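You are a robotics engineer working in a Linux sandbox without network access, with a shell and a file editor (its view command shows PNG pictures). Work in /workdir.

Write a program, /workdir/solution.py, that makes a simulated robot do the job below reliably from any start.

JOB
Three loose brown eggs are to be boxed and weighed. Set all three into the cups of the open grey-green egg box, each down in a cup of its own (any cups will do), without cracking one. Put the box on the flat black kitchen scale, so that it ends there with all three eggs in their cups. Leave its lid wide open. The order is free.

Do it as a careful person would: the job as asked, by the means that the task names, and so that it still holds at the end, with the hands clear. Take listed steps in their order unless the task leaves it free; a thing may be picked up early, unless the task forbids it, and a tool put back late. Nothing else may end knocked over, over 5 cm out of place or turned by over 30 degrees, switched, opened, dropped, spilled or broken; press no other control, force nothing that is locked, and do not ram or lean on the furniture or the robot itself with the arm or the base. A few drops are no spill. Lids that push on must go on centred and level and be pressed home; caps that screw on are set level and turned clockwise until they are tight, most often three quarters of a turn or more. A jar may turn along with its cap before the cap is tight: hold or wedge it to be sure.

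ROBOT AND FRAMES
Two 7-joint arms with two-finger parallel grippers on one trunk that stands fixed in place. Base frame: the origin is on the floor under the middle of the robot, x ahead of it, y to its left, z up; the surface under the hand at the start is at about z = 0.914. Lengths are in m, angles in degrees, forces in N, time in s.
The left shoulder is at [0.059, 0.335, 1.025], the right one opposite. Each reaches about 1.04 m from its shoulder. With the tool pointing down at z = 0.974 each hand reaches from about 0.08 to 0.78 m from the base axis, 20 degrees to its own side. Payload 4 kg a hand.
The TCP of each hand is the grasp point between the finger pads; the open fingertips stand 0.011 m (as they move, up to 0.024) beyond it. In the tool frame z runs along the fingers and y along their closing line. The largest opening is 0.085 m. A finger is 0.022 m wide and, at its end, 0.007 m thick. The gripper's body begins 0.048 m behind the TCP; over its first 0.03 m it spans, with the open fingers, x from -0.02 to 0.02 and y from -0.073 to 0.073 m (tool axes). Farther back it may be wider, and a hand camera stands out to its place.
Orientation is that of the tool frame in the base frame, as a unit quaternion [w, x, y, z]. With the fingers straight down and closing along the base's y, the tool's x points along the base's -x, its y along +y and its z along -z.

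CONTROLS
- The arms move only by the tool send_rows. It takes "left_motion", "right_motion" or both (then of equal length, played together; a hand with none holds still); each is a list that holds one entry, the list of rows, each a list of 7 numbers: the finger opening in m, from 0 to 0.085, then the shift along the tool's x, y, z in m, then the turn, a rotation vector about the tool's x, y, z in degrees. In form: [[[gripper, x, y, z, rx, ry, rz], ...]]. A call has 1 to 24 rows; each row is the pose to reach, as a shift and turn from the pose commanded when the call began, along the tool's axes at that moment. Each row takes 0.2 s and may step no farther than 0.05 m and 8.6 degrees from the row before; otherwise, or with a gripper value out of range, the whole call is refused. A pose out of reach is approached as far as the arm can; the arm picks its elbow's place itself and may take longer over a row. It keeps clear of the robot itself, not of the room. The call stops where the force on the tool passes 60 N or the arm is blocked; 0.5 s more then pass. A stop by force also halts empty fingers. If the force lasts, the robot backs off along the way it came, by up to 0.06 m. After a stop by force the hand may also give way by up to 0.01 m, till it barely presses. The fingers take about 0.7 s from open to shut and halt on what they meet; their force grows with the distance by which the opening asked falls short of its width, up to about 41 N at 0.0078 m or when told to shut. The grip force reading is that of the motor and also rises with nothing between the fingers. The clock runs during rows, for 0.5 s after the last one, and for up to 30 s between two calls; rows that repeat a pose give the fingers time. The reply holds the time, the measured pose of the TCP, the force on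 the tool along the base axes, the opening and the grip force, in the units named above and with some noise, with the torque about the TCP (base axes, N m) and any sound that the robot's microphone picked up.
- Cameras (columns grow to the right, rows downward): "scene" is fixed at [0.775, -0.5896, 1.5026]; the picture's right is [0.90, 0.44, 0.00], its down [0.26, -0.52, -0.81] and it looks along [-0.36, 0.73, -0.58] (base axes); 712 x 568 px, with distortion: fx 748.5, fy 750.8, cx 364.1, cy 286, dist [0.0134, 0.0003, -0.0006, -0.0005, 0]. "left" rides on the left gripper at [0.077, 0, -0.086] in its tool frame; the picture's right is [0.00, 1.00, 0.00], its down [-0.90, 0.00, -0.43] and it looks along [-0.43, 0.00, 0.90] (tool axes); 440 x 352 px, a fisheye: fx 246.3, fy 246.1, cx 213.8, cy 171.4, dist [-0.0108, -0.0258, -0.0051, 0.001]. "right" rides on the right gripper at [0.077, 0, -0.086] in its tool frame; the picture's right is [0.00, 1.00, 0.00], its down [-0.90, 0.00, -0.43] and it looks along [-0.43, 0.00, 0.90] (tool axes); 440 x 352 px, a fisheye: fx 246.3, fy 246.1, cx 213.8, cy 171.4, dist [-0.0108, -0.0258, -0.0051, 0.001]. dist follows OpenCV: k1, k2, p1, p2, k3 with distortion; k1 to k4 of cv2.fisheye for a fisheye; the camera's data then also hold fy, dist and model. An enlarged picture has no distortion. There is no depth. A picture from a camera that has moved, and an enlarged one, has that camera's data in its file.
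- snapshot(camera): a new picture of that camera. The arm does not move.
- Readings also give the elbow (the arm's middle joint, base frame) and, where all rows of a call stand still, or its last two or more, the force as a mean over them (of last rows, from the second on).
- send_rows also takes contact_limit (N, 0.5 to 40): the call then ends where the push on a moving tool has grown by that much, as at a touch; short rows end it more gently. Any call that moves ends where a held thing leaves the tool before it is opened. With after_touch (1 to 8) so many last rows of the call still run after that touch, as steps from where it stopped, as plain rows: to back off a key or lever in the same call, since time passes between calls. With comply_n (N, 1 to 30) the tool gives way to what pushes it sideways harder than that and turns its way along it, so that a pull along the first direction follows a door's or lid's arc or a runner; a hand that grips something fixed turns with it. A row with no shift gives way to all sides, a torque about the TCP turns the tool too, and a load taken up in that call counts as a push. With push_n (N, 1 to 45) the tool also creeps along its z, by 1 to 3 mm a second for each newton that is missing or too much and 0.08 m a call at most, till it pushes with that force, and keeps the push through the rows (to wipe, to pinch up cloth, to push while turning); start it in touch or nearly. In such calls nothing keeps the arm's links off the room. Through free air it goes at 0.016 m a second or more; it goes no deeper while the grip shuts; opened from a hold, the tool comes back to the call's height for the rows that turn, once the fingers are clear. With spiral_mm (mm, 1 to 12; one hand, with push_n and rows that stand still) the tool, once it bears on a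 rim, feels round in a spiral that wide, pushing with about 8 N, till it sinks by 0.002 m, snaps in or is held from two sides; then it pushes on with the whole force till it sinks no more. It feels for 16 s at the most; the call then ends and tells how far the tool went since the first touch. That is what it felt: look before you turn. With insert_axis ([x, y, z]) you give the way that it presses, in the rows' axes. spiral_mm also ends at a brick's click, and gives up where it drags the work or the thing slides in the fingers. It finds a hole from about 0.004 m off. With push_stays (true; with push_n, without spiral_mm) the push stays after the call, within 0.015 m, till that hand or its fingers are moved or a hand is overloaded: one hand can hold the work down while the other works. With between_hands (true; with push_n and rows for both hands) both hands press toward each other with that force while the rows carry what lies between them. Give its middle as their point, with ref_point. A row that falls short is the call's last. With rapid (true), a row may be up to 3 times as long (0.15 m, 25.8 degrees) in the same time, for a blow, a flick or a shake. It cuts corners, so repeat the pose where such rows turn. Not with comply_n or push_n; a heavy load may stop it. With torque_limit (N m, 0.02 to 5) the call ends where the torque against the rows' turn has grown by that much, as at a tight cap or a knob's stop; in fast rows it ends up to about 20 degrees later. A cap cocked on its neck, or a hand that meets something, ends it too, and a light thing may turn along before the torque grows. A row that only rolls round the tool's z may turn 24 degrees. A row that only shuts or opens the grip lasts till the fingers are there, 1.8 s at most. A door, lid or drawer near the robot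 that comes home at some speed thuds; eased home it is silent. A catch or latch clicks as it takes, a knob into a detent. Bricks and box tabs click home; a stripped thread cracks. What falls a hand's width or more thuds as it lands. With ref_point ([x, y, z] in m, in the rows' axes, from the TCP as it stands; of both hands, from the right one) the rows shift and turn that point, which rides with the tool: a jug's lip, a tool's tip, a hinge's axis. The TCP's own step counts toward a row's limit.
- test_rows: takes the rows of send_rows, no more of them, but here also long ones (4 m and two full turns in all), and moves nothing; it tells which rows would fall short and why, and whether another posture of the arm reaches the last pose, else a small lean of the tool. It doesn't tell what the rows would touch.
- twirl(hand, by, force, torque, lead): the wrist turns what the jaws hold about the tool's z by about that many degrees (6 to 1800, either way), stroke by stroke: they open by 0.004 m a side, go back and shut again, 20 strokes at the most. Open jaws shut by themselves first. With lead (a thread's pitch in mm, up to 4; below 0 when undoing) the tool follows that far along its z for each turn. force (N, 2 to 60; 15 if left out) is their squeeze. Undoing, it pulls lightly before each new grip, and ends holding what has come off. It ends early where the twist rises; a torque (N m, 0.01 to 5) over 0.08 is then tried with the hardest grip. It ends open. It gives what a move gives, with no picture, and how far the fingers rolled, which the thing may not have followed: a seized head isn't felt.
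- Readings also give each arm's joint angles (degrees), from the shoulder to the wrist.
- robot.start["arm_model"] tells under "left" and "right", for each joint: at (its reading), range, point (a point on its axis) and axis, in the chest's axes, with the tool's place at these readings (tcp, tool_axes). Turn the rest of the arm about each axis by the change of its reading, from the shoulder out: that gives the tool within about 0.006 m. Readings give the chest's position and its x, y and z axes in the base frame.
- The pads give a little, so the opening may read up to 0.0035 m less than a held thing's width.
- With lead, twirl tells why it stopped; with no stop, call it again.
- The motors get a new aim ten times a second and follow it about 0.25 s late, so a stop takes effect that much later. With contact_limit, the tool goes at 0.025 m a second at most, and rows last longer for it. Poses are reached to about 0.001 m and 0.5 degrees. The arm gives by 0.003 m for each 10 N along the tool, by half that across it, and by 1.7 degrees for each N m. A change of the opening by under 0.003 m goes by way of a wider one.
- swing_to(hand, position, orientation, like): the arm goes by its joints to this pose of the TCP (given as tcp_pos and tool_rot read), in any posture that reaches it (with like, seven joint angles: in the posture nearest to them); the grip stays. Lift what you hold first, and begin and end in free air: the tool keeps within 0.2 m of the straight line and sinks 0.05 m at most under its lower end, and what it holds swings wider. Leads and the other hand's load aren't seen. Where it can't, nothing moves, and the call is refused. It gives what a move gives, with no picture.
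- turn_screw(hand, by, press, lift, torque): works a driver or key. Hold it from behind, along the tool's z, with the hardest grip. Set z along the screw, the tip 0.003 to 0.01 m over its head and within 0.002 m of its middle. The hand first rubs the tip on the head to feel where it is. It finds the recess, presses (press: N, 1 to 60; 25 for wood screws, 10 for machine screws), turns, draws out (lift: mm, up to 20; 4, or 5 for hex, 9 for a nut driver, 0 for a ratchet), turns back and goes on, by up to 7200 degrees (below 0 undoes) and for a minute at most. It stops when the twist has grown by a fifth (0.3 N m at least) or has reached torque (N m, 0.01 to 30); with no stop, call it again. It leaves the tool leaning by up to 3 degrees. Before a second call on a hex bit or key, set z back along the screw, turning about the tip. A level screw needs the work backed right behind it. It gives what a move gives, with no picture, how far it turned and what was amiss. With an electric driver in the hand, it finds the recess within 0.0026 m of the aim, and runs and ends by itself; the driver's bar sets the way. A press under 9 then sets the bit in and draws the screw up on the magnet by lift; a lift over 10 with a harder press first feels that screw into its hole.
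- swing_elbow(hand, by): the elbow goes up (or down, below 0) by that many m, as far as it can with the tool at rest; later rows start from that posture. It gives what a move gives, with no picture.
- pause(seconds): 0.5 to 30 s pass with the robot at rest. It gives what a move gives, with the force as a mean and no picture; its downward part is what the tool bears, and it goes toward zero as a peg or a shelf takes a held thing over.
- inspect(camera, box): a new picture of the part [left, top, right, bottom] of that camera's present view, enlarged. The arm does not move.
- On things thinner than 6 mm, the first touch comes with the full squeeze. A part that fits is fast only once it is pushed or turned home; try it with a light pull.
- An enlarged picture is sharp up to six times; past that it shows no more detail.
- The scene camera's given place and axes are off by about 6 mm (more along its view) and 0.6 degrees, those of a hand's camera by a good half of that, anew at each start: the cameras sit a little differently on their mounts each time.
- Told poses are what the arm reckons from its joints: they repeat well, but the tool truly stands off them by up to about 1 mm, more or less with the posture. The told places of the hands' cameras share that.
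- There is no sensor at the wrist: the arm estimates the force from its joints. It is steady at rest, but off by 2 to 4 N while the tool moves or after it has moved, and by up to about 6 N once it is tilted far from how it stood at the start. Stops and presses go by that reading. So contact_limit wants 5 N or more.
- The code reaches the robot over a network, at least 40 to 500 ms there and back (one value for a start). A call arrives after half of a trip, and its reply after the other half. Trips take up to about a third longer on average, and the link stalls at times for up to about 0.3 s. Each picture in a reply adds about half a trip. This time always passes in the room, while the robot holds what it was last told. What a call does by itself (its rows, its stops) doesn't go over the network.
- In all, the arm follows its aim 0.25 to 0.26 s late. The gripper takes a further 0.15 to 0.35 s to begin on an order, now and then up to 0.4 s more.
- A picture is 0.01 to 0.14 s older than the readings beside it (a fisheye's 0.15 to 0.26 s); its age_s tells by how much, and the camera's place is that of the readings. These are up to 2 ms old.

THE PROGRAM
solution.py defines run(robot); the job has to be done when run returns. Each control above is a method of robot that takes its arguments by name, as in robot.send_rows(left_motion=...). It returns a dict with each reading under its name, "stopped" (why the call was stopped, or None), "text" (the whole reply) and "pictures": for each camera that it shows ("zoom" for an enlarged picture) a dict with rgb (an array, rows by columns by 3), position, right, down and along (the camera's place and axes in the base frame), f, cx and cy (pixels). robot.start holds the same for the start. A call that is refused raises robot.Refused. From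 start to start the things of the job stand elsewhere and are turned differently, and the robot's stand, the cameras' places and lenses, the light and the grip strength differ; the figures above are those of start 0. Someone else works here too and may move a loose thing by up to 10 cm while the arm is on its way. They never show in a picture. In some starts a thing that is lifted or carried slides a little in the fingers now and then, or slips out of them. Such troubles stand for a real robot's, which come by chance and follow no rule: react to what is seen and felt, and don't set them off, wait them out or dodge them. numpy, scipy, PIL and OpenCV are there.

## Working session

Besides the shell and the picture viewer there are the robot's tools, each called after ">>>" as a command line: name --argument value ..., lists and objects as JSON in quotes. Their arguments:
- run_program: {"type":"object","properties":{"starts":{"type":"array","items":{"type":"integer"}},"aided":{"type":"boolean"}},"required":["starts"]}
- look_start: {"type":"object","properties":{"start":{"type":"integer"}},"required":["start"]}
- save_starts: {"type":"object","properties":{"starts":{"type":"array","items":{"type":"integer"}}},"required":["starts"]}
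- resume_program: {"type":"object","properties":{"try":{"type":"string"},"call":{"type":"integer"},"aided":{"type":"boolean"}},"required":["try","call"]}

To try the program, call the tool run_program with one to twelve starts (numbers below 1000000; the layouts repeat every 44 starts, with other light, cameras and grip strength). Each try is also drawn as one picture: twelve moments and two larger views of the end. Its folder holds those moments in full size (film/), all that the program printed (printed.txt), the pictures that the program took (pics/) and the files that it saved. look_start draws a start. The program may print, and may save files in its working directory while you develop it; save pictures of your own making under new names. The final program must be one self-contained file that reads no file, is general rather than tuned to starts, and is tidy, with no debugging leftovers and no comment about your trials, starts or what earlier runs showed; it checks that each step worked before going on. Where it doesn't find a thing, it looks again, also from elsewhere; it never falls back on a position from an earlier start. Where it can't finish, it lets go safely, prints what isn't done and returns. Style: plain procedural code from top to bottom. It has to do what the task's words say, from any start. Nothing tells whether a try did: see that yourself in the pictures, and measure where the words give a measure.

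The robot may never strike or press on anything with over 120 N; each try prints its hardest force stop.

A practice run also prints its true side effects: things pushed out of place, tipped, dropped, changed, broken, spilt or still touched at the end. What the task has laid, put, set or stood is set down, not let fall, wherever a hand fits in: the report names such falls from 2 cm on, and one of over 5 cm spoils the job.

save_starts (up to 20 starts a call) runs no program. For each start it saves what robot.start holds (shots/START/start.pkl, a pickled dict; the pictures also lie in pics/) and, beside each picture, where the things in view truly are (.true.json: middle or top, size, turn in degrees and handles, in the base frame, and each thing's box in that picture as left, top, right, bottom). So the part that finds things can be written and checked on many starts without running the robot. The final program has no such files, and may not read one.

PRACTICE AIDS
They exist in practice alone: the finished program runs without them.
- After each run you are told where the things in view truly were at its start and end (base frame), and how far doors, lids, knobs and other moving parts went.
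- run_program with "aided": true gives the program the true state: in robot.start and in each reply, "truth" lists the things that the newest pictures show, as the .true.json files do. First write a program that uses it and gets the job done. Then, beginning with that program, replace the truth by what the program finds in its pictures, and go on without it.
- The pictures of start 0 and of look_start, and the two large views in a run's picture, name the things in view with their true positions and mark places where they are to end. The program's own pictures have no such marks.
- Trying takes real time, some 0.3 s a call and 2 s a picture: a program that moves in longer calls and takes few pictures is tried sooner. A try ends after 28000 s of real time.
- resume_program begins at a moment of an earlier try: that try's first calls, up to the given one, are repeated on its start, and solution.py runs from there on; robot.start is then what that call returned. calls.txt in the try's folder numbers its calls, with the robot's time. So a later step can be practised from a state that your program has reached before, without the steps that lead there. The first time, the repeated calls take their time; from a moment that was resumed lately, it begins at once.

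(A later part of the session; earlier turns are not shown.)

```bash
cd /workdir/dev; cat src/d_find* src/d_state*
```

```text
# ---------------------------------------------------------------- finding things

def take_picture(job, hand):
    """A view from a hand that is at rest."""
    picture, pose = job['robot'].snapshot(camera=hand)['pictures'][hand], hand_pose(job, hand)
    if job['now'][hand + '_finger_gap'] > WIDE - 0.002:
        job['mount'][hand] = max(job['mount'][hand], mount_error(picture, pose), key=lambda mount: mount['match'])
    view = dict(corrected(picture, pose, job['mount'][hand]), hand=hand)
    if hand not in job['tint']:
        middle = np.array([0.6, 0.5 * view['position'][1] - 0.05, COUNTER])
        job['tint'][hand] = counter_tint((enlarged(job, view, middle, 0.17) or view)['rgb'])
    return with_features(view, job['tint'][hand], blind_part(view, pose, job['now'][hand + '_finger_gap']))


def enlarged(job, view, centre, radius):
    """A new picture of the part of a view round a point; None if the view does not hold it."""
    pixel, size = project(view, centre), np.array(view['rgb'].shape[1::-1])
    if not np.all((pixel > 4) & (pixel < size - 4)):
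        return None
    half = radius * view['f'] / norm(centre - view['position'])
    box = np.clip([pixel - half, pixel + half], 0, size).astype(int).ravel().tolist()
    picture = job['robot'].inspect(camera=view['hand'], box=box)['pictures']['zoom']
    return corrected(picture, hand_pose(job, view['hand']), job['mount'][view['hand']])


def close_ups(job, views, centre, radius):
    found = []
    for view in views:
        zoom = enlarged(job, view, centre, radius) if np.isfinite(shown(view, 'light', centre[None]))[0] else None
        if zoom:
            blind = blind_part(zoom, hand_pose(job, view['hand']), job['now'][view['hand'] + '_finger_gap'])
            found.append(with_features(zoom, job['tint'][view['hand']], blind))
    return found or views


def agreed(views, feature, points, unseen):
    """The mean of a feature over the views that show each point."""
    values = np.array([shown(view, feature, points) for view in views])
    count = np.isfinite(values).sum(0)
    return np.where(count > 0, np.nansum(values, 0) / np.maximum(count, 1), unseen)


def map_points(height):
    cells = grid(np.arange(MAP_SHAPE[0]), np.arange(MAP_SHAPE[1]))
    return np.column_stack([MAP_CORNER + MAP_CELL * cells, np.full(len(cells), height)]).reshape(*MAP_SHAPE, 3)


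def patches(views, feature, size):
    """The middles of the few patches of about this size that show most of a feature, best first."""
    points = map_points(COUNTER + 0.02)
    chart = cv2.GaussianBlur(agreed(views, feature, points, 0), (0, 0), size / 3 / MAP_CELL)
    peaks = (chart == maximum_filter(chart, int(size / MAP_CELL))) & (chart > 0.2)
    return points[peaks][np.argsort(-chart[peaks])][:4]


def search(score, seed, step):
    """The (x, y, yaw) near a seed with the best score, found from coarse to fine; and that score."""
    options = grid(*(seed[:2, None] + step * np.arange(-4, 5)), np.arange(0, 360, 15))
    for shrink in (0.5, 0.25):
        best = options[np.argsort(-score(options))[:10]]
        options = (best[:, None] + shrink * grid(*np.outer((step, step, 15), (-1, 0, 1)))).reshape(-1, 3)
    scores = score(options)
    return options[scores.argmax()], scores.max()


def spread_out(things, points):
    """Points of a thing's frame for each of many places of that thing."""
    return things['at'][:, None] + points @ things['axes'].swapaxes(1, 2)


def scale_rim(margin):
    """Points round the scale's straight sides, anticlockwise, and the outward direction at each."""
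    outward = np.repeat([X, Y, -X, -Y], 9, axis=0)
    along = np.cross(Z, outward) * np.tile(np.linspace(-0.75, 0.75, 9), 4)[:, None]
    return (outward + along) * SCALE + margin * outward + 2 * SCALE[2] * Z, outward


def scale_outline(scale, view):
    points, outward = scale_rim(0)
    points, outward = placed(scale, points), outward @ scale['axes'].T
    points[((view['position'] - points) * outward).sum(1) > 0, 2] -= 0.016  # a near side ends at the counter
    return points, points + 0.001 * np.cross(Z, outward)


def refit_scale(scale, views):
    views = [without(view, 'egg', 'green') for view in views]
    return fit(scale, scale_outline, 'light', views, np.array([0.01, 0.01, 0, 0, 0, 5]), (0.014, 0.008, 0.005, 0.003))


def find_scale(views, known):
    """The black slab of the scale's size, with its display at the near end of its x axis."""
    def scales(options):
        return dict(at=options * (1, 1, 0) + COUNTER * Z, axes=about(Z, options[:, 2]))

    def score(options):
        inside = np.vstack([scale_rim(-0.008)[0], scale_rim(-0.04)[0]])
        inside, outside = (spread_out(scales(options), points) for points in (inside, scale_rim(0.022)[0]))
        covered = np.maximum(agreed(views, 'dark', inside, 0.6), 0.8 * agreed(views, 'green', inside, 0))
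        return covered.mean(1) - 0.6 * agreed(views, 'dark', outside, 0.2).mean(1)

    same = known and refit_scale(known, views)
    if same and same['match'] > 0.4:
        return known if norm(same['at'] - known['at']) < 0.012 else same
    found = [search(score, seed, 0.02) for seed in patches(views, 'dark', 0.15)]
    option, merit = max(found, key=lambda result: result[1], default=(None, 0))
    scale = merit > 0.6 and refit_scale(subset(scales(option[None]), 0), views)
    if not scale or scale['match'] < 0.3:
        return None
    display = grid(np.linspace(-0.098, -0.075, 4), np.linspace(-0.025, 0.025, 6), (2 * SCALE[2],))
    ends = [dict(scale, axes=scale['axes'] @ about(Z, angle)) for angle in (0, 180)]
    return max(ends, key=lambda end: 0.15 * end['axes'][0, 0] - agreed(views, 'dark', placed(end, display), 1).mean())


def cup_outline(box, view):
    outward = np.tile(about(Z, np.arange(0, 360, 20)) @ X, (len(CUPS), 1))
    points = np.repeat(CUPS, 18, axis=0) + CUP_RADIUS * outward
    return placed(box, points), placed(box, points + 0.001 * np.cross(Z, outward))


def refit_box(box, views, spread):
    """Fit the rims of the cups, leaving out whatever eggs hide."""
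    views = [without(view, 'egg') for view in views]
    return fit(box, cup_outline, 'light', views, np.array(spread), (0.009, 0.006, 0.004, 0.003, 0.002, 0.0015))


def box_score(views, boxes):
    """How well each place of the box covers green, with a light lid and dark cups."""
    cups = (CUPS[:, None] + grid((-0.011, 0.011), (-0.011, 0.011), (-0.002,))).reshape(-1, 3)
    lid = lid_points(grid((-0.064, -0.022, 0.022, 0.064), (0.014, 0.04, 0.066, 0.092), (0,)))
    bases = np.vstack([CUPS - 0.029 * Z, lid_points(grid((-0.058, 0.058), (0.02, 0.086), (-0.032,)))])
    points = spread_out(boxes, np.vstack([cups, lid, bases]))
    score = 0
    for view in views:
        pixels = project(view, points)
        green, egg, light = (sample(view[feature], pixels) for feature in ('green', 'egg', 'light'))
        egg[:, len(cups):] = 0
        light = np.ma.masked_invalid(light)
        contrast = (light[:, len(cups):-len(bases)].mean(1) - light[:, :len(cups)].mean(1)).filled(0)
        score += np.nan_to_num(np.maximum(green, 0.9 * egg), nan=0.6).mean(1) + 0.3 * np.clip(contrast, -1, 1)
    return score / len(views)


def rough_boxes(views, scale):
    """Places where the box may be, best first."""
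    def boxes(options, height, tip):
        return standing_box(options * (1, 1, 0) + height * Z - 0.05 * about(Z, options[:, 2]) @ Y, options[:, 2], tip)

    found = []
    for seed in patches(views, 'green', 0.15)[:3]:
        supports = [(COUNTER, BOX_TIP), (COUNTER, 0)]
        if scale and norm((seed - scale['at'])[:2]) < 0.17:
            supports += [(COUNTER + 2 * SCALE[2], tip) for tip in (0, BOX_TIP)]
        for support in supports:
            option, merit = search(lambda options: box_score(views, boxes(options, *support)), seed, 0.013)
            found.append((merit, subset(boxes(option[None], *support), 0)))
    return [box for merit, box in sorted(found, key=lambda result: -result[0]) if merit > 0.6][:4]


def find_box(job, views, known, scale):
    """The box as it stands on the counter or the scale or, if that fits far better, askew."""
    rough = rough_boxes(views, scale)
    if known and box_score(views, subset(dict(at=known['at'], axes=known['axes']), None))[0] > 0.7:
        rough.insert(0, known)
    if not rough:
        return None
    zooms = close_ups(job, views, placed(rough[0], RIM * Z), 0.115)
    box = max((refit_box(guess, zooms, (0.01, 0.01, 0, 0, 0, 6)) for guess in rough), key=lambda box: box['match'])
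    askew = refit_box(box, zooms, (0.01, 0.01, 0.006, 6, 6, 6))
    box = askew if askew['match'] > 1.3 * box['match'] else box
    return box if box['match'] > 0.25 else None


def egg_outline(egg, view):
    """The egg's silhouette, as far as it stands above its floor."""
    line = egg['at'] - view['position']
    ahead = unit(line)
    ring = about(ahead, np.arange(0, 360, 9)) @ unit(np.cross(ahead, view['down']))
    normal = unit(ring - ahead * egg_extent(egg['axis'], ring)[:, None] / norm(line))
    points = egg['at'] + egg_skin(egg['axis'], normal)
    points[points[:, 2] < egg.get('floor', 0)] = np.nan
    return points, points + 0.001 * np.cross(normal, ahead)


def refit_egg(guesses, views, spread=(0.012, 0.012, 0.002, 8, 8, 30), reaches=(0.012, 0.007, 0.004, 0.002, 0.0012)):
    """The guess that fits the egg's outline best; the first wins a close call."""
    eggs = [fit(guess, egg_outline, 'cool', views, np.array(spread), reaches) for guess in guesses]
    return eggs[np.argmax([egg['match'] + 0.02 * (index == 0) for index, egg in enumerate(eggs)])]


def resting_eggs(at):
    """The ways in which an egg with its middle near this point may rest: lying, or on its blunt end."""
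    axes = [*about(Z, np.arange(0, 360, 60)) @ about(Y, 8) @ X, Z]
    return [dict(at=at + (egg_extent(axis, -Z) - EGG_RADIUS) * Z, axis=axis) for axis in axes]


def egg_seeds(view, world):
    """Where egg-coloured patches of an egg's width would rest: on the counter, the scale or the box."""
    depth = cv2.GaussianBlur(distance_transform_edt(view['egg'] > 0.5), (0, 0), 1)
    seeds = []
    for row, column in np.argwhere((depth == maximum_filter(depth, 7)) & (depth > 2.5)):
        line = at_height(view, np.array([column, row]), COUNTER + EGG_RADIUS + np.arange(0.07, -0.001, -0.002)[:, None])
        size = depth[row, column] * norm(line[-1] - view['position']) / view['f'] / EGG_RADIUS
        if 0.4 < size < 1.4 and np.all((line[-1, :2] > (0.25, -0.72)) & (line[-1, :2] < (1.0, 0.6))):
            touching = from_things(line, dict(world, eggs=[], rods=[])) < EGG_RADIUS
            seeds += [(abs(size - 0.95), line[-1])] + [(abs(size - 0.8), point) for point in line[touching][:1]]
    return seeds


def smoothness(egg, views):
    """How much of the egg's face is evenly egg-coloured; breaded food of the same colour is not."""
    face = egg['at'] + 0.011 * unit(grid(*[np.linspace(-1, 1, 6)] * 3))
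    shares = []
    for view in views:
        blur = 0.003 * view['f'] / norm(egg['at'] - view['position'])
        light = np.nan_to_num(view['light'])
        grain = np.abs(cv2.GaussianBlur(light, (0, 0), blur / 4) - cv2.GaussianBlur(light, (0, 0), blur))
        pixels = project(view, face)
        shares.append(np.mean((sample(grain, pixels) < 0.025) & (sample(view['egg'], pixels) > 0.3)))
    return max(shares)


def eggs_in_cups(box):
    views, eggs = [dict(view, doubt=0.001) for view in box['views']], []
    for cup in CUPS:
        crown = placed(box, cup + grid((-0.006, 0.006), (-0.006, 0.006), (0.013,)))
        if agreed(views, 'egg', crown, 0).mean() > 0.7:
            guesses = [dict(at=placed(box, cup + (CUP_FLOOR + low - RIM) * Z), axis=end * box['axes'][:, 2],
                            floor=placed(box, cup)[2] + 0.002) for end, low in ((-1, EGG_POINTED), (1, EGG_BLUNT))]
            eggs.append(refit_egg(guesses, views, (0.004, 0.004, 0.004, 12, 12, 12), (0.006, 0.004, 0.002)))
    return [dict(egg, floor=0) for egg in eggs if egg['match'] > 0.45 and cup_of(egg, box) is not None]


def find_eggs(job, views, world, known):
    """Add to the world's eggs: first those that still lie where they were, then any others."""
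    def is_new(at, others=()):
        return len(eggs) < EGG_COUNT and all(norm(at - egg['at']) > 0.032 for egg in [*eggs, *others])

    eggs, tried = world['eggs'], []
    for egg in known:
        same = refit_egg([egg], views, (0.002, 0.002, 0.002, 3, 3, 3), (0.005, 0.003, 0.002))
        if same['match'] > 0.55 and is_new(egg['at']) and agreed(views, 'egg', egg['at'][None], 0)[0] > 0.6:
            eggs.append(egg)
    seeds = [at for _, at in sorted((seed for view in views for seed in egg_seeds(view, world)), key=lambda seed: seed[0])]
    rough = [refit_egg(resting_eggs(at)[::2], views, reaches=(0.012, 0.006, 0.003)) for at in seeds[:40] if is_new(at)]
    for guess in sorted(rough, key=lambda egg: -egg['match']):
        if is_new(guess['at'], tried) and guess['match'] > 0.25 and len(tried) < 12:
            tried.append(guess)
            zooms = close_ups(job, views, guess['at'], 0.05)
            egg = refit_egg(resting_eggs(guess['at'] - (egg_extent(guess['axis'], -Z) - EGG_RADIUS) * Z), zooms)
            if egg['match'] > 0.4 and is_new(egg['at']) and smoothness(egg, zooms) > 0.8:
                eggs.append(egg)


def free_counter(views, world):
    """A map of the distance from the counter's edge and from whatever else lies on it."""
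    points = map_points(COUNTER)
    bare = np.nan_to_num([shown(view, 'bare', points) for view in views]).max(0) > 0.5
    for height in (0.01, 0.03):
        bare |= from_things(points + height * Z, dict(world, rods=[])) < 0.022
    bare = cv2.morphologyEx(np.uint8(bare), cv2.MORPH_CLOSE, np.ones((3, 3), np.uint8))
    return distance_transform_edt(bare) * MAP_CELL


def survey(job):
    """Look from both hands, and from other places too while anything is missing."""
    known, world, seen = job['world'], dict(scale=None, box=None, eggs=[]), []
    for lookouts in LOOKOUTS:
        go_to_lookouts(job, lookouts)
        views = [take_picture(job, hand) for hand in HANDS]
        seen += views
        world['scale'] = world['scale'] or find_scale(views, known['scale'])
        if not world['box']:
            world['box'] = find_box(job, views, known['box'], world['scale'] or known['scale'])
            if world['box']:
                world['eggs'] = eggs_in_cups(world['box']) + loose_eggs(world)
        find_eggs(job, views, world, known['eggs'])
        if world['scale'] and world['box'] and len(world['eggs']) >= EGG_COUNT:
            break
    go_to_lookouts(job, LOOKOUTS[0])
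    job['world'] = dict(world, free=free_counter(seen, world))


def cup_of(egg, box):
    """The cup in which an egg is seated, or None."""
    local = (egg['at'] + (EGG_POINTED - EGG_BLUNT) / 2 * egg['axis'] - box['at']) @ box['axes']
    cup = int(norm(CUPS - local).argmin())
    return cup if norm((CUPS[cup] - local)[:2]) < 0.01 and local[2] < 0.039 else None


def taken_cups(world):
    return {cup_of(egg, world['box']) for egg in world['eggs']} - {None}


def loose_eggs(world):
    return [egg for egg in world['eggs'] if cup_of(egg, world['box']) is None]


def on_pan(world):
    """Whether the box stands on the middle of the scale."""
    offset = box_stance(world['box'])[0] - placed(world['scale'], PAN)
    return norm(offset[:2]) < 0.022 and abs(offset[2]) < 0.012
```

```bash
cd /workdir/dev; cat src/e_arm* src/f_plan*
```

```text
# ---------------------------------------------------------------- the arms

def arm_model(start, hand):
    model = start['arm_model'][hand]
    chest, axes = np.array(start['chest position']), np.array(start['chest axes'])
    return dict(at=np.array(model['at']), range=np.array(model['range']),
                point=np.array(model['point']) @ axes + chest, axis=unit(np.array(model['axis']) @ axes),
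                tcp=np.array(model['tcp']) @ axes + chest, axes=(np.array(model['tool_axes']) @ axes).T)


def forward(arm, joints):
    """The TCP, the tool's axes and the Jacobian for each row of joint angles."""
    turns = turn((joints - arm['at'])[..., None] * arm['axis'])
    axes, shift = np.broadcast_to(np.eye(3), (len(joints), 3, 3)), 0
    points, shafts = [], []
    for j in range(7):
        points.append(axes @ arm['point'][j] + shift)
        shafts.append(axes @ arm['axis'][j])
        axes = axes @ turns[:, j]
        shift = points[-1] - axes @ arm['point'][j]
    tcp, shafts = axes @ arm['tcp'] + shift, np.stack(shafts, 1)
    jacobian = np.concatenate([np.cross(shafts, tcp[:, None] - np.stack(points, 1)), 0.3 * shafts], -1)
    return tcp, axes @ arm['axes'], jacobian.swapaxes(1, 2)


def follow(arm, joints, start, goal):
    """Foresee moves from start to goal: the joints at the end, and how near any came to its stop."""
    steps = 1 + int(max(norm((goal - start)[:, :3]).max() / 0.06, norm((goal - start)[:, 3:]).max() / 14))
    slack = np.full(len(joints), 90.0)
    for pose in np.linspace(start, goal, steps + 1)[1:]:
        wanted = tool_axes(pose)
        for _ in range(2):
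            tcp, axes, jacobian = forward(arm, joints)
            error = np.hstack([pose[:, :3] - tcp, 0.15 * np.cross(axes, wanted, axis=1).sum(2)])
            pull = np.linalg.solve(jacobian @ jacobian.swapaxes(1, 2) + 1e-4 * np.eye(6), error[..., None])
            joints = joints + np.degrees((jacobian * pull).sum(1))
        room = np.minimum(joints - arm['range'][:, 0], arm['range'][:, 1] - joints).min(1)
        slack = np.minimum(slack, np.where(norm(error) < 0.03, room, -1))
    tcp = forward(arm, joints)[0]
    return joints, np.where(norm(goal[:, :3] - tcp) < 0.002, slack, -1)


def outreach(arm, pose):
    """How much farther the wrist could be from the shoulder, and the way in which it lies."""
    shoulder, elbow, wrist = arm['point'][[1, 3, 5]]
    way = pose[..., :3] - norm(arm['tcp'] - wrist) * tool_axes(pose)[..., 2] - shoulder
    return norm(elbow - shoulder) + norm(wrist - elbow) - norm(way), unit(way)


def stretch_cost(arm, pose):
    """Grows as the wrist nears the end of the arm's reach."""
    spare = outreach(arm, pose)[0]
    return np.where(spare > 0.008, (np.maximum(0.045 - spare, 0) / 0.03) ** 2, np.inf)


# ---------------------------------------------------------------- room to move

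def finger_tip(gap):
    return np.interp(gap, (0, 0.042, 0.06, WIDE), (0.024, 0.0225, 0.019, 0.011))


def finger_points(gap):
    """Points on both fingers in the tool's frame, for each opening."""
    finger = np.vstack([grid(np.linspace(-0.011, 0.011, 4), (0, 0.007), (0, -0.007, -0.016, -0.026, -0.037)),
                        grid((-0.007, 0.007), (0.013,), (-0.006, -0.015, -0.025, -0.035)),
                        grid((-0.014, 0, 0.014), (0.004, 0.018, 0.031), (-0.048,))])
    gap = np.asarray(gap, float)[..., None, None]
    finger = finger + gap / 2 * Y + finger_tip(gap) * Z
    return np.concatenate([finger, finger * (1, -1, 1)], -2)


def hand_balls(gap):
    """The hand as balls (x, y, z, radius) in the tool's frame, for each opening."""
    body = np.vstack([grid((0,), (-0.053, -0.025, 0, 0.025, 0.053), (-0.066,), (0.026,)),
                      grid((0,), (0,), (-0.1, -0.14, -0.18, -0.23, -0.29), (0.05,)),
                      grid((-0.038,), (0,), (-0.094, -0.11), (0.025,)),
                      grid((0.06, 0.083), (0,), (-0.098,), (0.026,)),
                      grid((0.06,), (-0.033, 0, 0.033), (-0.152,), (0.026,))])
    fingers = finger_points(gap)
    fingers = np.concatenate([fingers, 0 * fingers[..., :1]], -1)
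    return np.concatenate([fingers, np.broadcast_to(body, fingers.shape[:-2] + body.shape)], -2)


def egg_balls(egg):
    return np.array([(*(egg['at'] + along * egg['axis']), EGG_RADIUS) for along in (-0.0015, 0.0115)])


def box_balls(box):
    row = np.linspace(-0.061, 0.061, 5)
    points = np.vstack([grid(row, (-0.036, 0, 0.036), (0.017,)),
                        lid_points(grid(row, (0.02, 0.055, 0.09), (-0.017,)))])
    return np.column_stack([placed(box, points), np.full(len(points), 0.019)])


def from_block(points, centre, half):
    excess = np.abs(points - centre) - half
    return norm(np.maximum(excess, 0)) + np.minimum(excess.max(-1), 0)


def from_rod(points, a, b, radius):
    part = np.clip((points - a) @ (b - a) / ((b - a) @ (b - a)), 0, 1)
    return norm(points - a - part[..., None] * (b - a)) - radius


def from_box(points, box):
    local = (points - box['at']) @ box['axes']
    local[..., 0] = np.abs(local[..., 0])
    posts = from_rod(local, np.array([0.025, 0, 0.02]), np.array([0.025, 0, 0.0445]), 0.0065)
    lid = from_block((local - HINGE) @ about(X, LID_RISE), (0, 0.053, -0.017), TRAY)
    # Fingers work in and just over the tray; there it counts as that much lower.
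    sunk = box.get('sunk', 0.0)
    return np.minimum(np.minimum(posts, lid), from_block(local, (TRAY[2] - sunk) * Z, TRAY))


def map_value(chart, points):
    cells = np.clip(np.rint((points[..., :2] - MAP_CORNER) / MAP_CELL).astype(int), 0, np.array(MAP_SHAPE) - 1)
    return chart[cells[..., 0], cells[..., 1]]


def from_things(points, world):
    """The distance of each point from the scale, the box, the eggs and the idle hand."""
    distances = [from_rod(points, *egg_balls(egg)[:, :3], EGG_RADIUS) for egg in world['eggs']]
    distances += [from_rod(points, *rod) for rod in world['rods']]
    if world['scale']:
        distances.append(from_block((points - world['scale']['at']) @ world['scale']['axes'], SCALE[2] * Z, SCALE))
    if world['box']:
        distances.append(from_box(points, world['box']))
    return np.min([np.ones(points.shape[:-1]), *distances], axis=0)


def clearances(pose, balls, world):
    """How far the balls stay from the counter, from known things and from whatever else lies about."""
    points = pose[..., None, :3] + balls[..., :3] @ tool_axes(pose).swapaxes(-1, -2)
    height = points[..., 2] - COUNTER
    clutter = np.hypot(map_value(world['free'], points), np.maximum(height - 0.03, 0))
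    return [(distance - balls[..., 3]).min(-1) for distance in (height, from_things(points, world), clutter)]


def crowding_cost(pose, above, gap, world):
    """Grows as the hand passes nearer to things on its way down from above to pose."""
    balls = hand_balls(gap)
    counter, things, clutter = np.min([clearances(pose + part * (above - pose), balls, world)
                                       for part in (0, 0.25, 0.6)], axis=0)
    cost = sum(weight * np.maximum(1 - room / wanted, 0) ** 2
               for room, wanted, weight in ((counter, 0.005, 3), (things, 0.009, 4), (clutter, 0.008, 1)))
    return np.where((counter > 0.0015) & (things > 0.001), cost, np.inf)


# ---------------------------------------------------------------- planning
# A set of options is a dict of arrays with one row to an option. Each has a pose, the pose
# above it from which it is approached, the opening of the fingers and a cost.

def subset(options, index):
    return {key: value[index] for key, value in options.items()}


def joined(sets):
    return {key: np.concatenate([options[key] for options in sets]) for key in sets[0]}


def sorted_by_cost(options):
    order = np.argsort(options['cost'], kind='stable')
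    return subset(options, order[np.isfinite(options['cost'][order])])


def within_reach(arm, options):
    stretch = np.maximum(stretch_cost(arm, options['pose']), stretch_cost(arm, options['above']))
    return sorted_by_cost(dict(options, cost=options['cost'] + stretch))


def unhindered(options, world):
    crowding = crowding_cost(options['pose'], options['above'], options['gap'], world)
    return sorted_by_cost(dict(options, cost=options['cost'] + crowding))


def routed(arm, options):
    """The options that the arm can get to from their start and joints, spinning either way round."""
    count = len(options['cost'])
    spin = (options['pose'][:, 5] - options['start'][:, 5]) % 360
    options = dict(joined([options, options]), spin=np.concatenate([spin, spin - 360]))
    options = subset(options, np.abs(options['spin']) < 300)
    if not count:
        return options
    for key in ('pose', 'above'):
        options[key][:, 5] = options['start'][:, 5] + options['spin']
    joints, slack = follow(arm, options['joints'], options['start'], options['above'])
    slack = np.minimum(slack, follow(arm, joints, options['above'], options['pose'])[1])
    effort = np.abs(joints - options['joints']).sum(1) / 500 + (np.maximum(25 - slack, 0) / 15) ** 2
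    return sorted_by_cost(dict(options, joints=joints, cost=np.where(slack > 7, options['cost'] + effort, np.inf)))


def best_options(arm, options, world, wanted):
    """The cheapest options that the arm can carry out; the dear checks are made batch by batch."""
    options = within_reach(arm, options)
    found = routed(arm, subset(options, slice(0)))
    for first in range(0, min(len(options['cost']), 3000), 300):
        if len(found['cost']) >= wanted and found['cost'][wanted - 1] < options['cost'][first] + 0.5:
            break
        batch = routed(arm, unhindered(subset(options, slice(first, first + 300)), world))
        found = sorted_by_cost(joined([found, batch]))
    return subset(found, slice(wanted))


def setting_out(options, start, joints, cost=0.0):
    count = len(options['cost'])
    return dict(options, start=np.tile(start, (count, 1)), joints=np.tile(joints, (count, 1)),
                cost=options['cost'] + cost)


def egg_grips(egg, to_cup):
    """Ways to take an egg: best across its widest ring and, for a cup, leaning toward its point."""
    ways = np.vstack([(0, 0), grid((10, 20, 28, 36, 44), np.arange(0, 360, 15))])
    pointing = about(Z, heading(egg['axis']) + ways[:, 1]) @ about(Y, -ways[:, 0]) @ -Z
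    closing = unit(np.cross(pointing, egg['axis']) + 1e-6 * np.cross(pointing, X))
    axes = np.stack([np.cross(closing, pointing), closing, pointing], -1)
    axes = (axes[:, None] @ about(Z, np.arange(0, 360, 15))).reshape(-1, 3, 3)
    axes = axes[np.abs(axes[:, 2, 1]) < 0.4]
    skew = 90 - angle_between(np.abs(axes[..., 1] @ egg['axis'])[:, None], 1.0)
    width = egg_extent(egg['axis'], axes[..., 1]) + egg_extent(egg['axis'], -axes[..., 1])
    middle = egg['at'] + (egg_skin(egg['axis'], axes[..., 1]) + egg_skin(egg['axis'], -axes[..., 1])) / 2
    cost = (np.minimum((skew / 12) ** 2, 4 + np.abs(skew - 90) / 20) + (axes[:, 2, 1] / 0.25) ** 2
            + (angle_between(axes[..., 2], -Z) / 55) ** 2)
    if to_cup:
        off_point = angle_between(axes[..., 2], egg['axis'])
        off_end = np.minimum(off_point, 192 - off_point)
        cost += (np.maximum(off_end - 40, 0) / 25) ** 2
    sets = []
    for depth, play, extra in ((0.0095, 0.018, 0), (0.0095, 0.009, 1), (0.0065, 0.018, 0.4), (0.0065, 0.009, 1.4)):
        pose = pose_of(middle - (finger_tip(width) - depth)[:, None] * axes[..., 2], axes)
        sets.append(dict(pose=pose, above=shifted(pose, 0.06 * Z), gap=width + play, width=width, cost=cost + extra))
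    return joined(sets)


def box_grips(box, taken):
    """Ways to take the box by the wall between two empty cups, near its centre of weight."""
    sets = []
    for a, b, extra in ((1, 4, 0.0), (3, 4, 0.4), (4, 5, 0.4), (0, 1, 3.0), (1, 2, 3.0)):
        if a in taken or b in taken:
            continue
        wall, closing = (CUPS[a] + CUPS[b]) / 2, unit(CUPS[b] - CUPS[a])
        lean, spin = grid(np.arange(-32, 33, 8), (0, 180)).T
        axes = box['axes'] @ about(closing, lean) @ np.column_stack([np.cross(Z, closing), closing, -Z]) @ about(Z, spin)
        middle = placed(box, wall - 0.008 * Z)
        pose = pose_of(middle - (finger_tip(0.028) - 0.010) * axes[..., 2], axes)
        sets.append(dict(pose=pose, above=shifted(pose, -0.07 * axes[..., 2]), gap=np.full(len(pose), 0.028),
                         cost=extra + (lean / 24) ** 2))
    return joined(sets) if sets else None


def in_hand(thing, pose):
    """A thing's place in the tool's frame."""
    axes = tool_axes(pose)
    return {key: axes.T @ (thing[key] - pose[:3] if key == 'at' else thing[key])
            for key in ('at', 'axis', 'axes') if key in thing}


def out_of_hand(held, pose):
    axes = tool_axes(pose)
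    return {key: axes @ held[key] + (pose[:3] if key == 'at' else 0) for key in ('at', 'axis', 'axes') if key in held}


def cup_places(held, box, cups):
    """Ways to lower a held egg into one of the cups of a level box until the fingers reach the rim."""
    sets = []
    for end, steepest in ((1, 36), (-1, 24)):
        low = end * held['axis']
        if low[2] < -0.1:
            continue
        tilt = np.degrees(np.arctan2(low[0], low[2]))
        askew, spin = grid(np.arange(-steepest, steepest + 1, 12), np.arange(0, 360, 15)).T
        usable = np.abs(tilt + askew) < 48
        axes = (about(Z, heading(box['axes'][:, 0]) + spin) @ DOWN @ about(Y, -tilt - askew))[usable]
        askew = angle_between(axes @ low, -Z)
        drop = -(finger_points(2 * EGG_RADIUS) @ axes[:, 2].T).min(0)
        aim = axes @ (held['at'] + 0.008 * low)
        shift = np.column_stack([-aim[:, :2], drop + 0.0005])
        fall = RIM + shift[:, 2] + axes[:, 2] @ held['at'] - CUP_FLOOR - (EGG_POINTED if end > 0 else EGG_BLUNT)
        cost = (askew / steepest * 1.5) ** 2 + (np.maximum(fall - 0.012, 0) / 0.007) ** 2 - 0.4 * axes[:, 2, 0]
        for cup, extra in cups.items():
            pose = pose_of(placed(box, CUPS[cup]) + shift, axes)
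            sets.append(dict(pose=pose, above=shifted(pose, 0.06 * Z), gap=np.full(len(pose), 2 * EGG_RADIUS + 0.008),
                             cup=np.full(len(pose), cup), cost=cost + extra))
    return joined(sets)


def cup_costs(taken):
    """The cups to choose from: a front one first, which levels the box; best the corners, which leave it a grip."""
    weight = 1.0 if len(taken) < EGG_COUNT - 1 else 0.4
    return {cup: weight * sum([CUPS[cup, 0] == 0] + [norm(CUPS[cup] - CUPS[other]) < 0.06 for other in taken])
            for cup in range(len(CUPS)) if cup not in taken and min({cup} | taken) < 3}


def box_places(held, stances):
    """Ways to set a held box down in one of the stances (foot, yaw, cost), level or a little tipped."""
    sets = []
    for tip in (0, 10):
        boxes = standing_box(stances[:, :3], stances[:, 3], tip)
        axes = boxes['axes'] @ held['axes'].T
        pose = pose_of(boxes['at'] - axes @ held['at'], axes)
        sets.append(dict(pose=pose, above=shifted(pose, 0.04 * Z), gap=np.full(len(pose), 0.028),
                         cost=stances[:, 4] + (10 - tip) / 50))
    return joined(sets)


def box_stances(feet, costs, shoulder, world):
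    """Where there is room for the box and its lid; best with the lid turned away from the arm."""
    index, yaw = grid(np.arange(len(feet)), np.arange(0, 360, 15)).T
    feet, costs = feet[index.astype(int)], costs[index.astype(int)]
    boxes = standing_box(feet, yaw, BOX_TIP)
    balls = box_balls(dict(at=0, axes=np.eye(3)))
    points = boxes['at'][:, None] + balls[:, :3] @ boxes['axes'].swapaxes(1, 2)
    on_scale = feet[:, 2] > COUNTER + SCALE[2]
    room = (from_things(points, dict(world, scale=None) if on_scale.all() else world) - balls[:, 3]).min(1)
    clutter = (map_value(world['free'], points) - balls[:, 3]).min(1)
    away = wrapped(yaw + 90 - heading(feet - shoulder))
    costs = costs + (away / 80) ** 2 + 3 * np.maximum(1 - room / 0.04, 0) ** 2 + 0.7 * (clutter < 0.01)
    return np.column_stack([feet, yaw, costs])[(room > 0.008) & (on_scale | (clutter > 0.005))]


def spare_spots(shoulder, step):
    """Spots on the counter that both arms reach, with a cost that favours the arm at this shoulder."""
    spots = grid(np.arange(0.42, 0.67, step), np.arange(-0.2, 0.21, step) + shoulder[1] / 10, (COUNTER,))
    return spots, (np.maximum(norm((spots - shoulder)[:, :2]) - 0.55, 0) / 0.07) ** 2


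def counter_places(egg, pose, gap, shoulder, world):
    """Ways to set a held egg down in the open, best with its point away from the given shoulder."""
    spots, costs = spare_spots(shoulder, 0.03)
    spots[:, 2] += egg_extent(egg['axis'], -Z)
    room = np.minimum(from_things(spots, world), map_value(world['free'], spots) + 0.01)
    costs = np.where(room > 0.045, costs + (np.maximum(0.11 - room, 0) / 0.035) ** 2, np.inf)
    index, spin = grid(np.argsort(costs)[:8], np.arange(0, 360, 20)).T
    spots, costs = spots[index.astype(int)], costs[index.astype(int)]
    away = wrapped(heading(egg['axis']) + spin - heading(spots - shoulder)) * norm(egg['axis'][:2])
    places = pose_of(spots + about(Z, spin) @ (pose[:3] - egg['at']), about(Z, spin) @ tool_axes(pose))
    return dict(pose=places, above=shifted(places, 0.03 * Z), gap=np.full(len(places), gap),
                cost=costs + (away / 50) ** 2)


def surroundings(job, hand, **changes):
    """The world that one hand has to keep clear of; the other hand is part of it."""
    other = hand_pose(job, HANDS[hand == 'left'])
    back = -tool_axes(other)[:, 2]
    return dict(job['world'], rods=[(other[:3] + 0.06 * back, other[:3] + 0.3 * back, 0.1)], **changes)


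def level_box(box):
    foot, yaw, _ = box_stance(box)
    return dict(standing_box(foot, yaw, 0), sunk=0.004)


def egg_places(job, egg, grip, to_cup, world):
    if to_cup:
        return cup_places(in_hand(egg, grip['pose']), world['box'], cup_costs(taken_cups(world)))
    return counter_places(egg, grip['pose'], grip['width'] + 0.014, job['shoulder'], world)


def stances_for(job, to_scale, world):
    if to_scale:
        return box_stances(placed(world['scale'], PAN)[None], np.zeros(1), job['shoulder'], world)
    stances = box_stances(*spare_spots(job['shoulder'], 0.04), job['shoulder'], world)
    return stances[np.argsort(stances[:, 4])[:60]]


def best_move(job, hand, grips, grip_world, places_for, place_world):
    """The cheapest grip that leads on to a place, with that place and the cost of both; or None."""
    arm = job['arms'][hand]
    again = sum(3 * near(grips['pose'], pose) for pose in job['failed'])
    grips = best_options(arm, setting_out(grips, hand_pose(job, hand), hand_joints(job, hand), again), grip_world, 24)
    places = []
    for index in range(len(grips['cost'])):
        grip = subset(grips, index)
        options = setting_out(places_for(grip), grip['above'], grip['joints'], grip['cost'])
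        places.append(dict(options, grip=np.full(len(options['cost']), index)))
    best = best_options(arm, joined(places), place_world, 1) if places else None
    if not places or not len(best['cost']):
        return None
    return dict(hand=hand, grip=subset(grips, best['grip'][0]), place=subset(best, 0), cost=best['cost'][0])


def plan_egg(job, hand, egg, to_cup, **changes):
    world = surroundings(job, hand, eggs=[other for other in job['world']['eggs'] if other is not egg], **changes)
    there = dict(world, box=level_box(world['box'])) if to_cup else world
    plan = best_move(job, hand, egg_grips(egg, to_cup), world,
                     lambda grip: egg_places(job, egg, grip, to_cup, there), there)
    return plan and dict(plan, egg=egg, final=to_cup)


def plan_box(job, hand, to_scale):
    box, taken = job['world']['box'], taken_cups(job['world'])
    there = surroundings(job, hand, box=None, eggs=loose_eggs(job['world']))
    grips, stances = box_grips(box, taken), stances_for(job, to_scale, there)
    plan = grips and best_move(job, hand, grips, surroundings(job, hand, box=dict(box, sunk=0.034)),
                               lambda grip: box_places(in_hand(box, grip['pose']), stances), there)
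    return plan and dict(plan, final=to_scale)


def cheapest(plans):
    """The cheapest of some plans; one that only brings its thing nearer counts as dearer."""
    return min(filter(None, plans), key=lambda plan: plan['cost'] + (0 if plan['final'] else 6), default=None)


def shut_in(job, egg, box):
    """Whether the box, once it stands there, would leave no good grip on this egg."""
    world = surroundings(job, job['server'], eggs=[], box=box)
    grips = subset(within_reach(job['arms'][job['server']], egg_grips(egg, False)), slice(600))
    with_box, without = (unhindered(grips, dict(world, box=it))['cost'].min(initial=20) for it in (box, None))
    return with_box > without + 1.5


def next_plan(job):
    """The next move toward the goal, or None if there is no way."""
    world, server = job['world'], job['server']
    eggs = sorted(loose_eggs(world), key=lambda egg: norm(egg['at'] - job['shoulder']) + abs(egg['axis'][2]))
    if not on_pan(world):
        plan = plan_box(job, server, True)
        if not plan or plan['cost'] > 7:
            plan = cheapest([plan] + [plan_box(job, hand, False) for hand in HANDS])
        if not plan:
            return cheapest(plan_egg(job, hand, egg, False) for egg in eggs for hand in HANDS
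                            if min(from_box(egg['at'], world['box']), norm(egg['at'] - world['scale']['at']) - 0.1) < 0.08)
        if plan['final']:
            box = out_of_hand(in_hand(world['box'], plan['grip']['pose']), plan['place']['pose'])
            for egg in eggs:
                if from_box(egg['at'], box) < 0.09 and shut_in(job, egg, box):
                    return plan_egg(job, server, egg, False) or plan
        return plan
    plans = []
    for egg in eggs:
        plans.append(plan_egg(job, server, egg, True))
        if plans[-1] and plans[-1]['cost'] < 7.5:
            return plans[-1]
    return cheapest(plans + [plan_egg(job, hand, egg, False) for egg in eggs for hand in HANDS])
```

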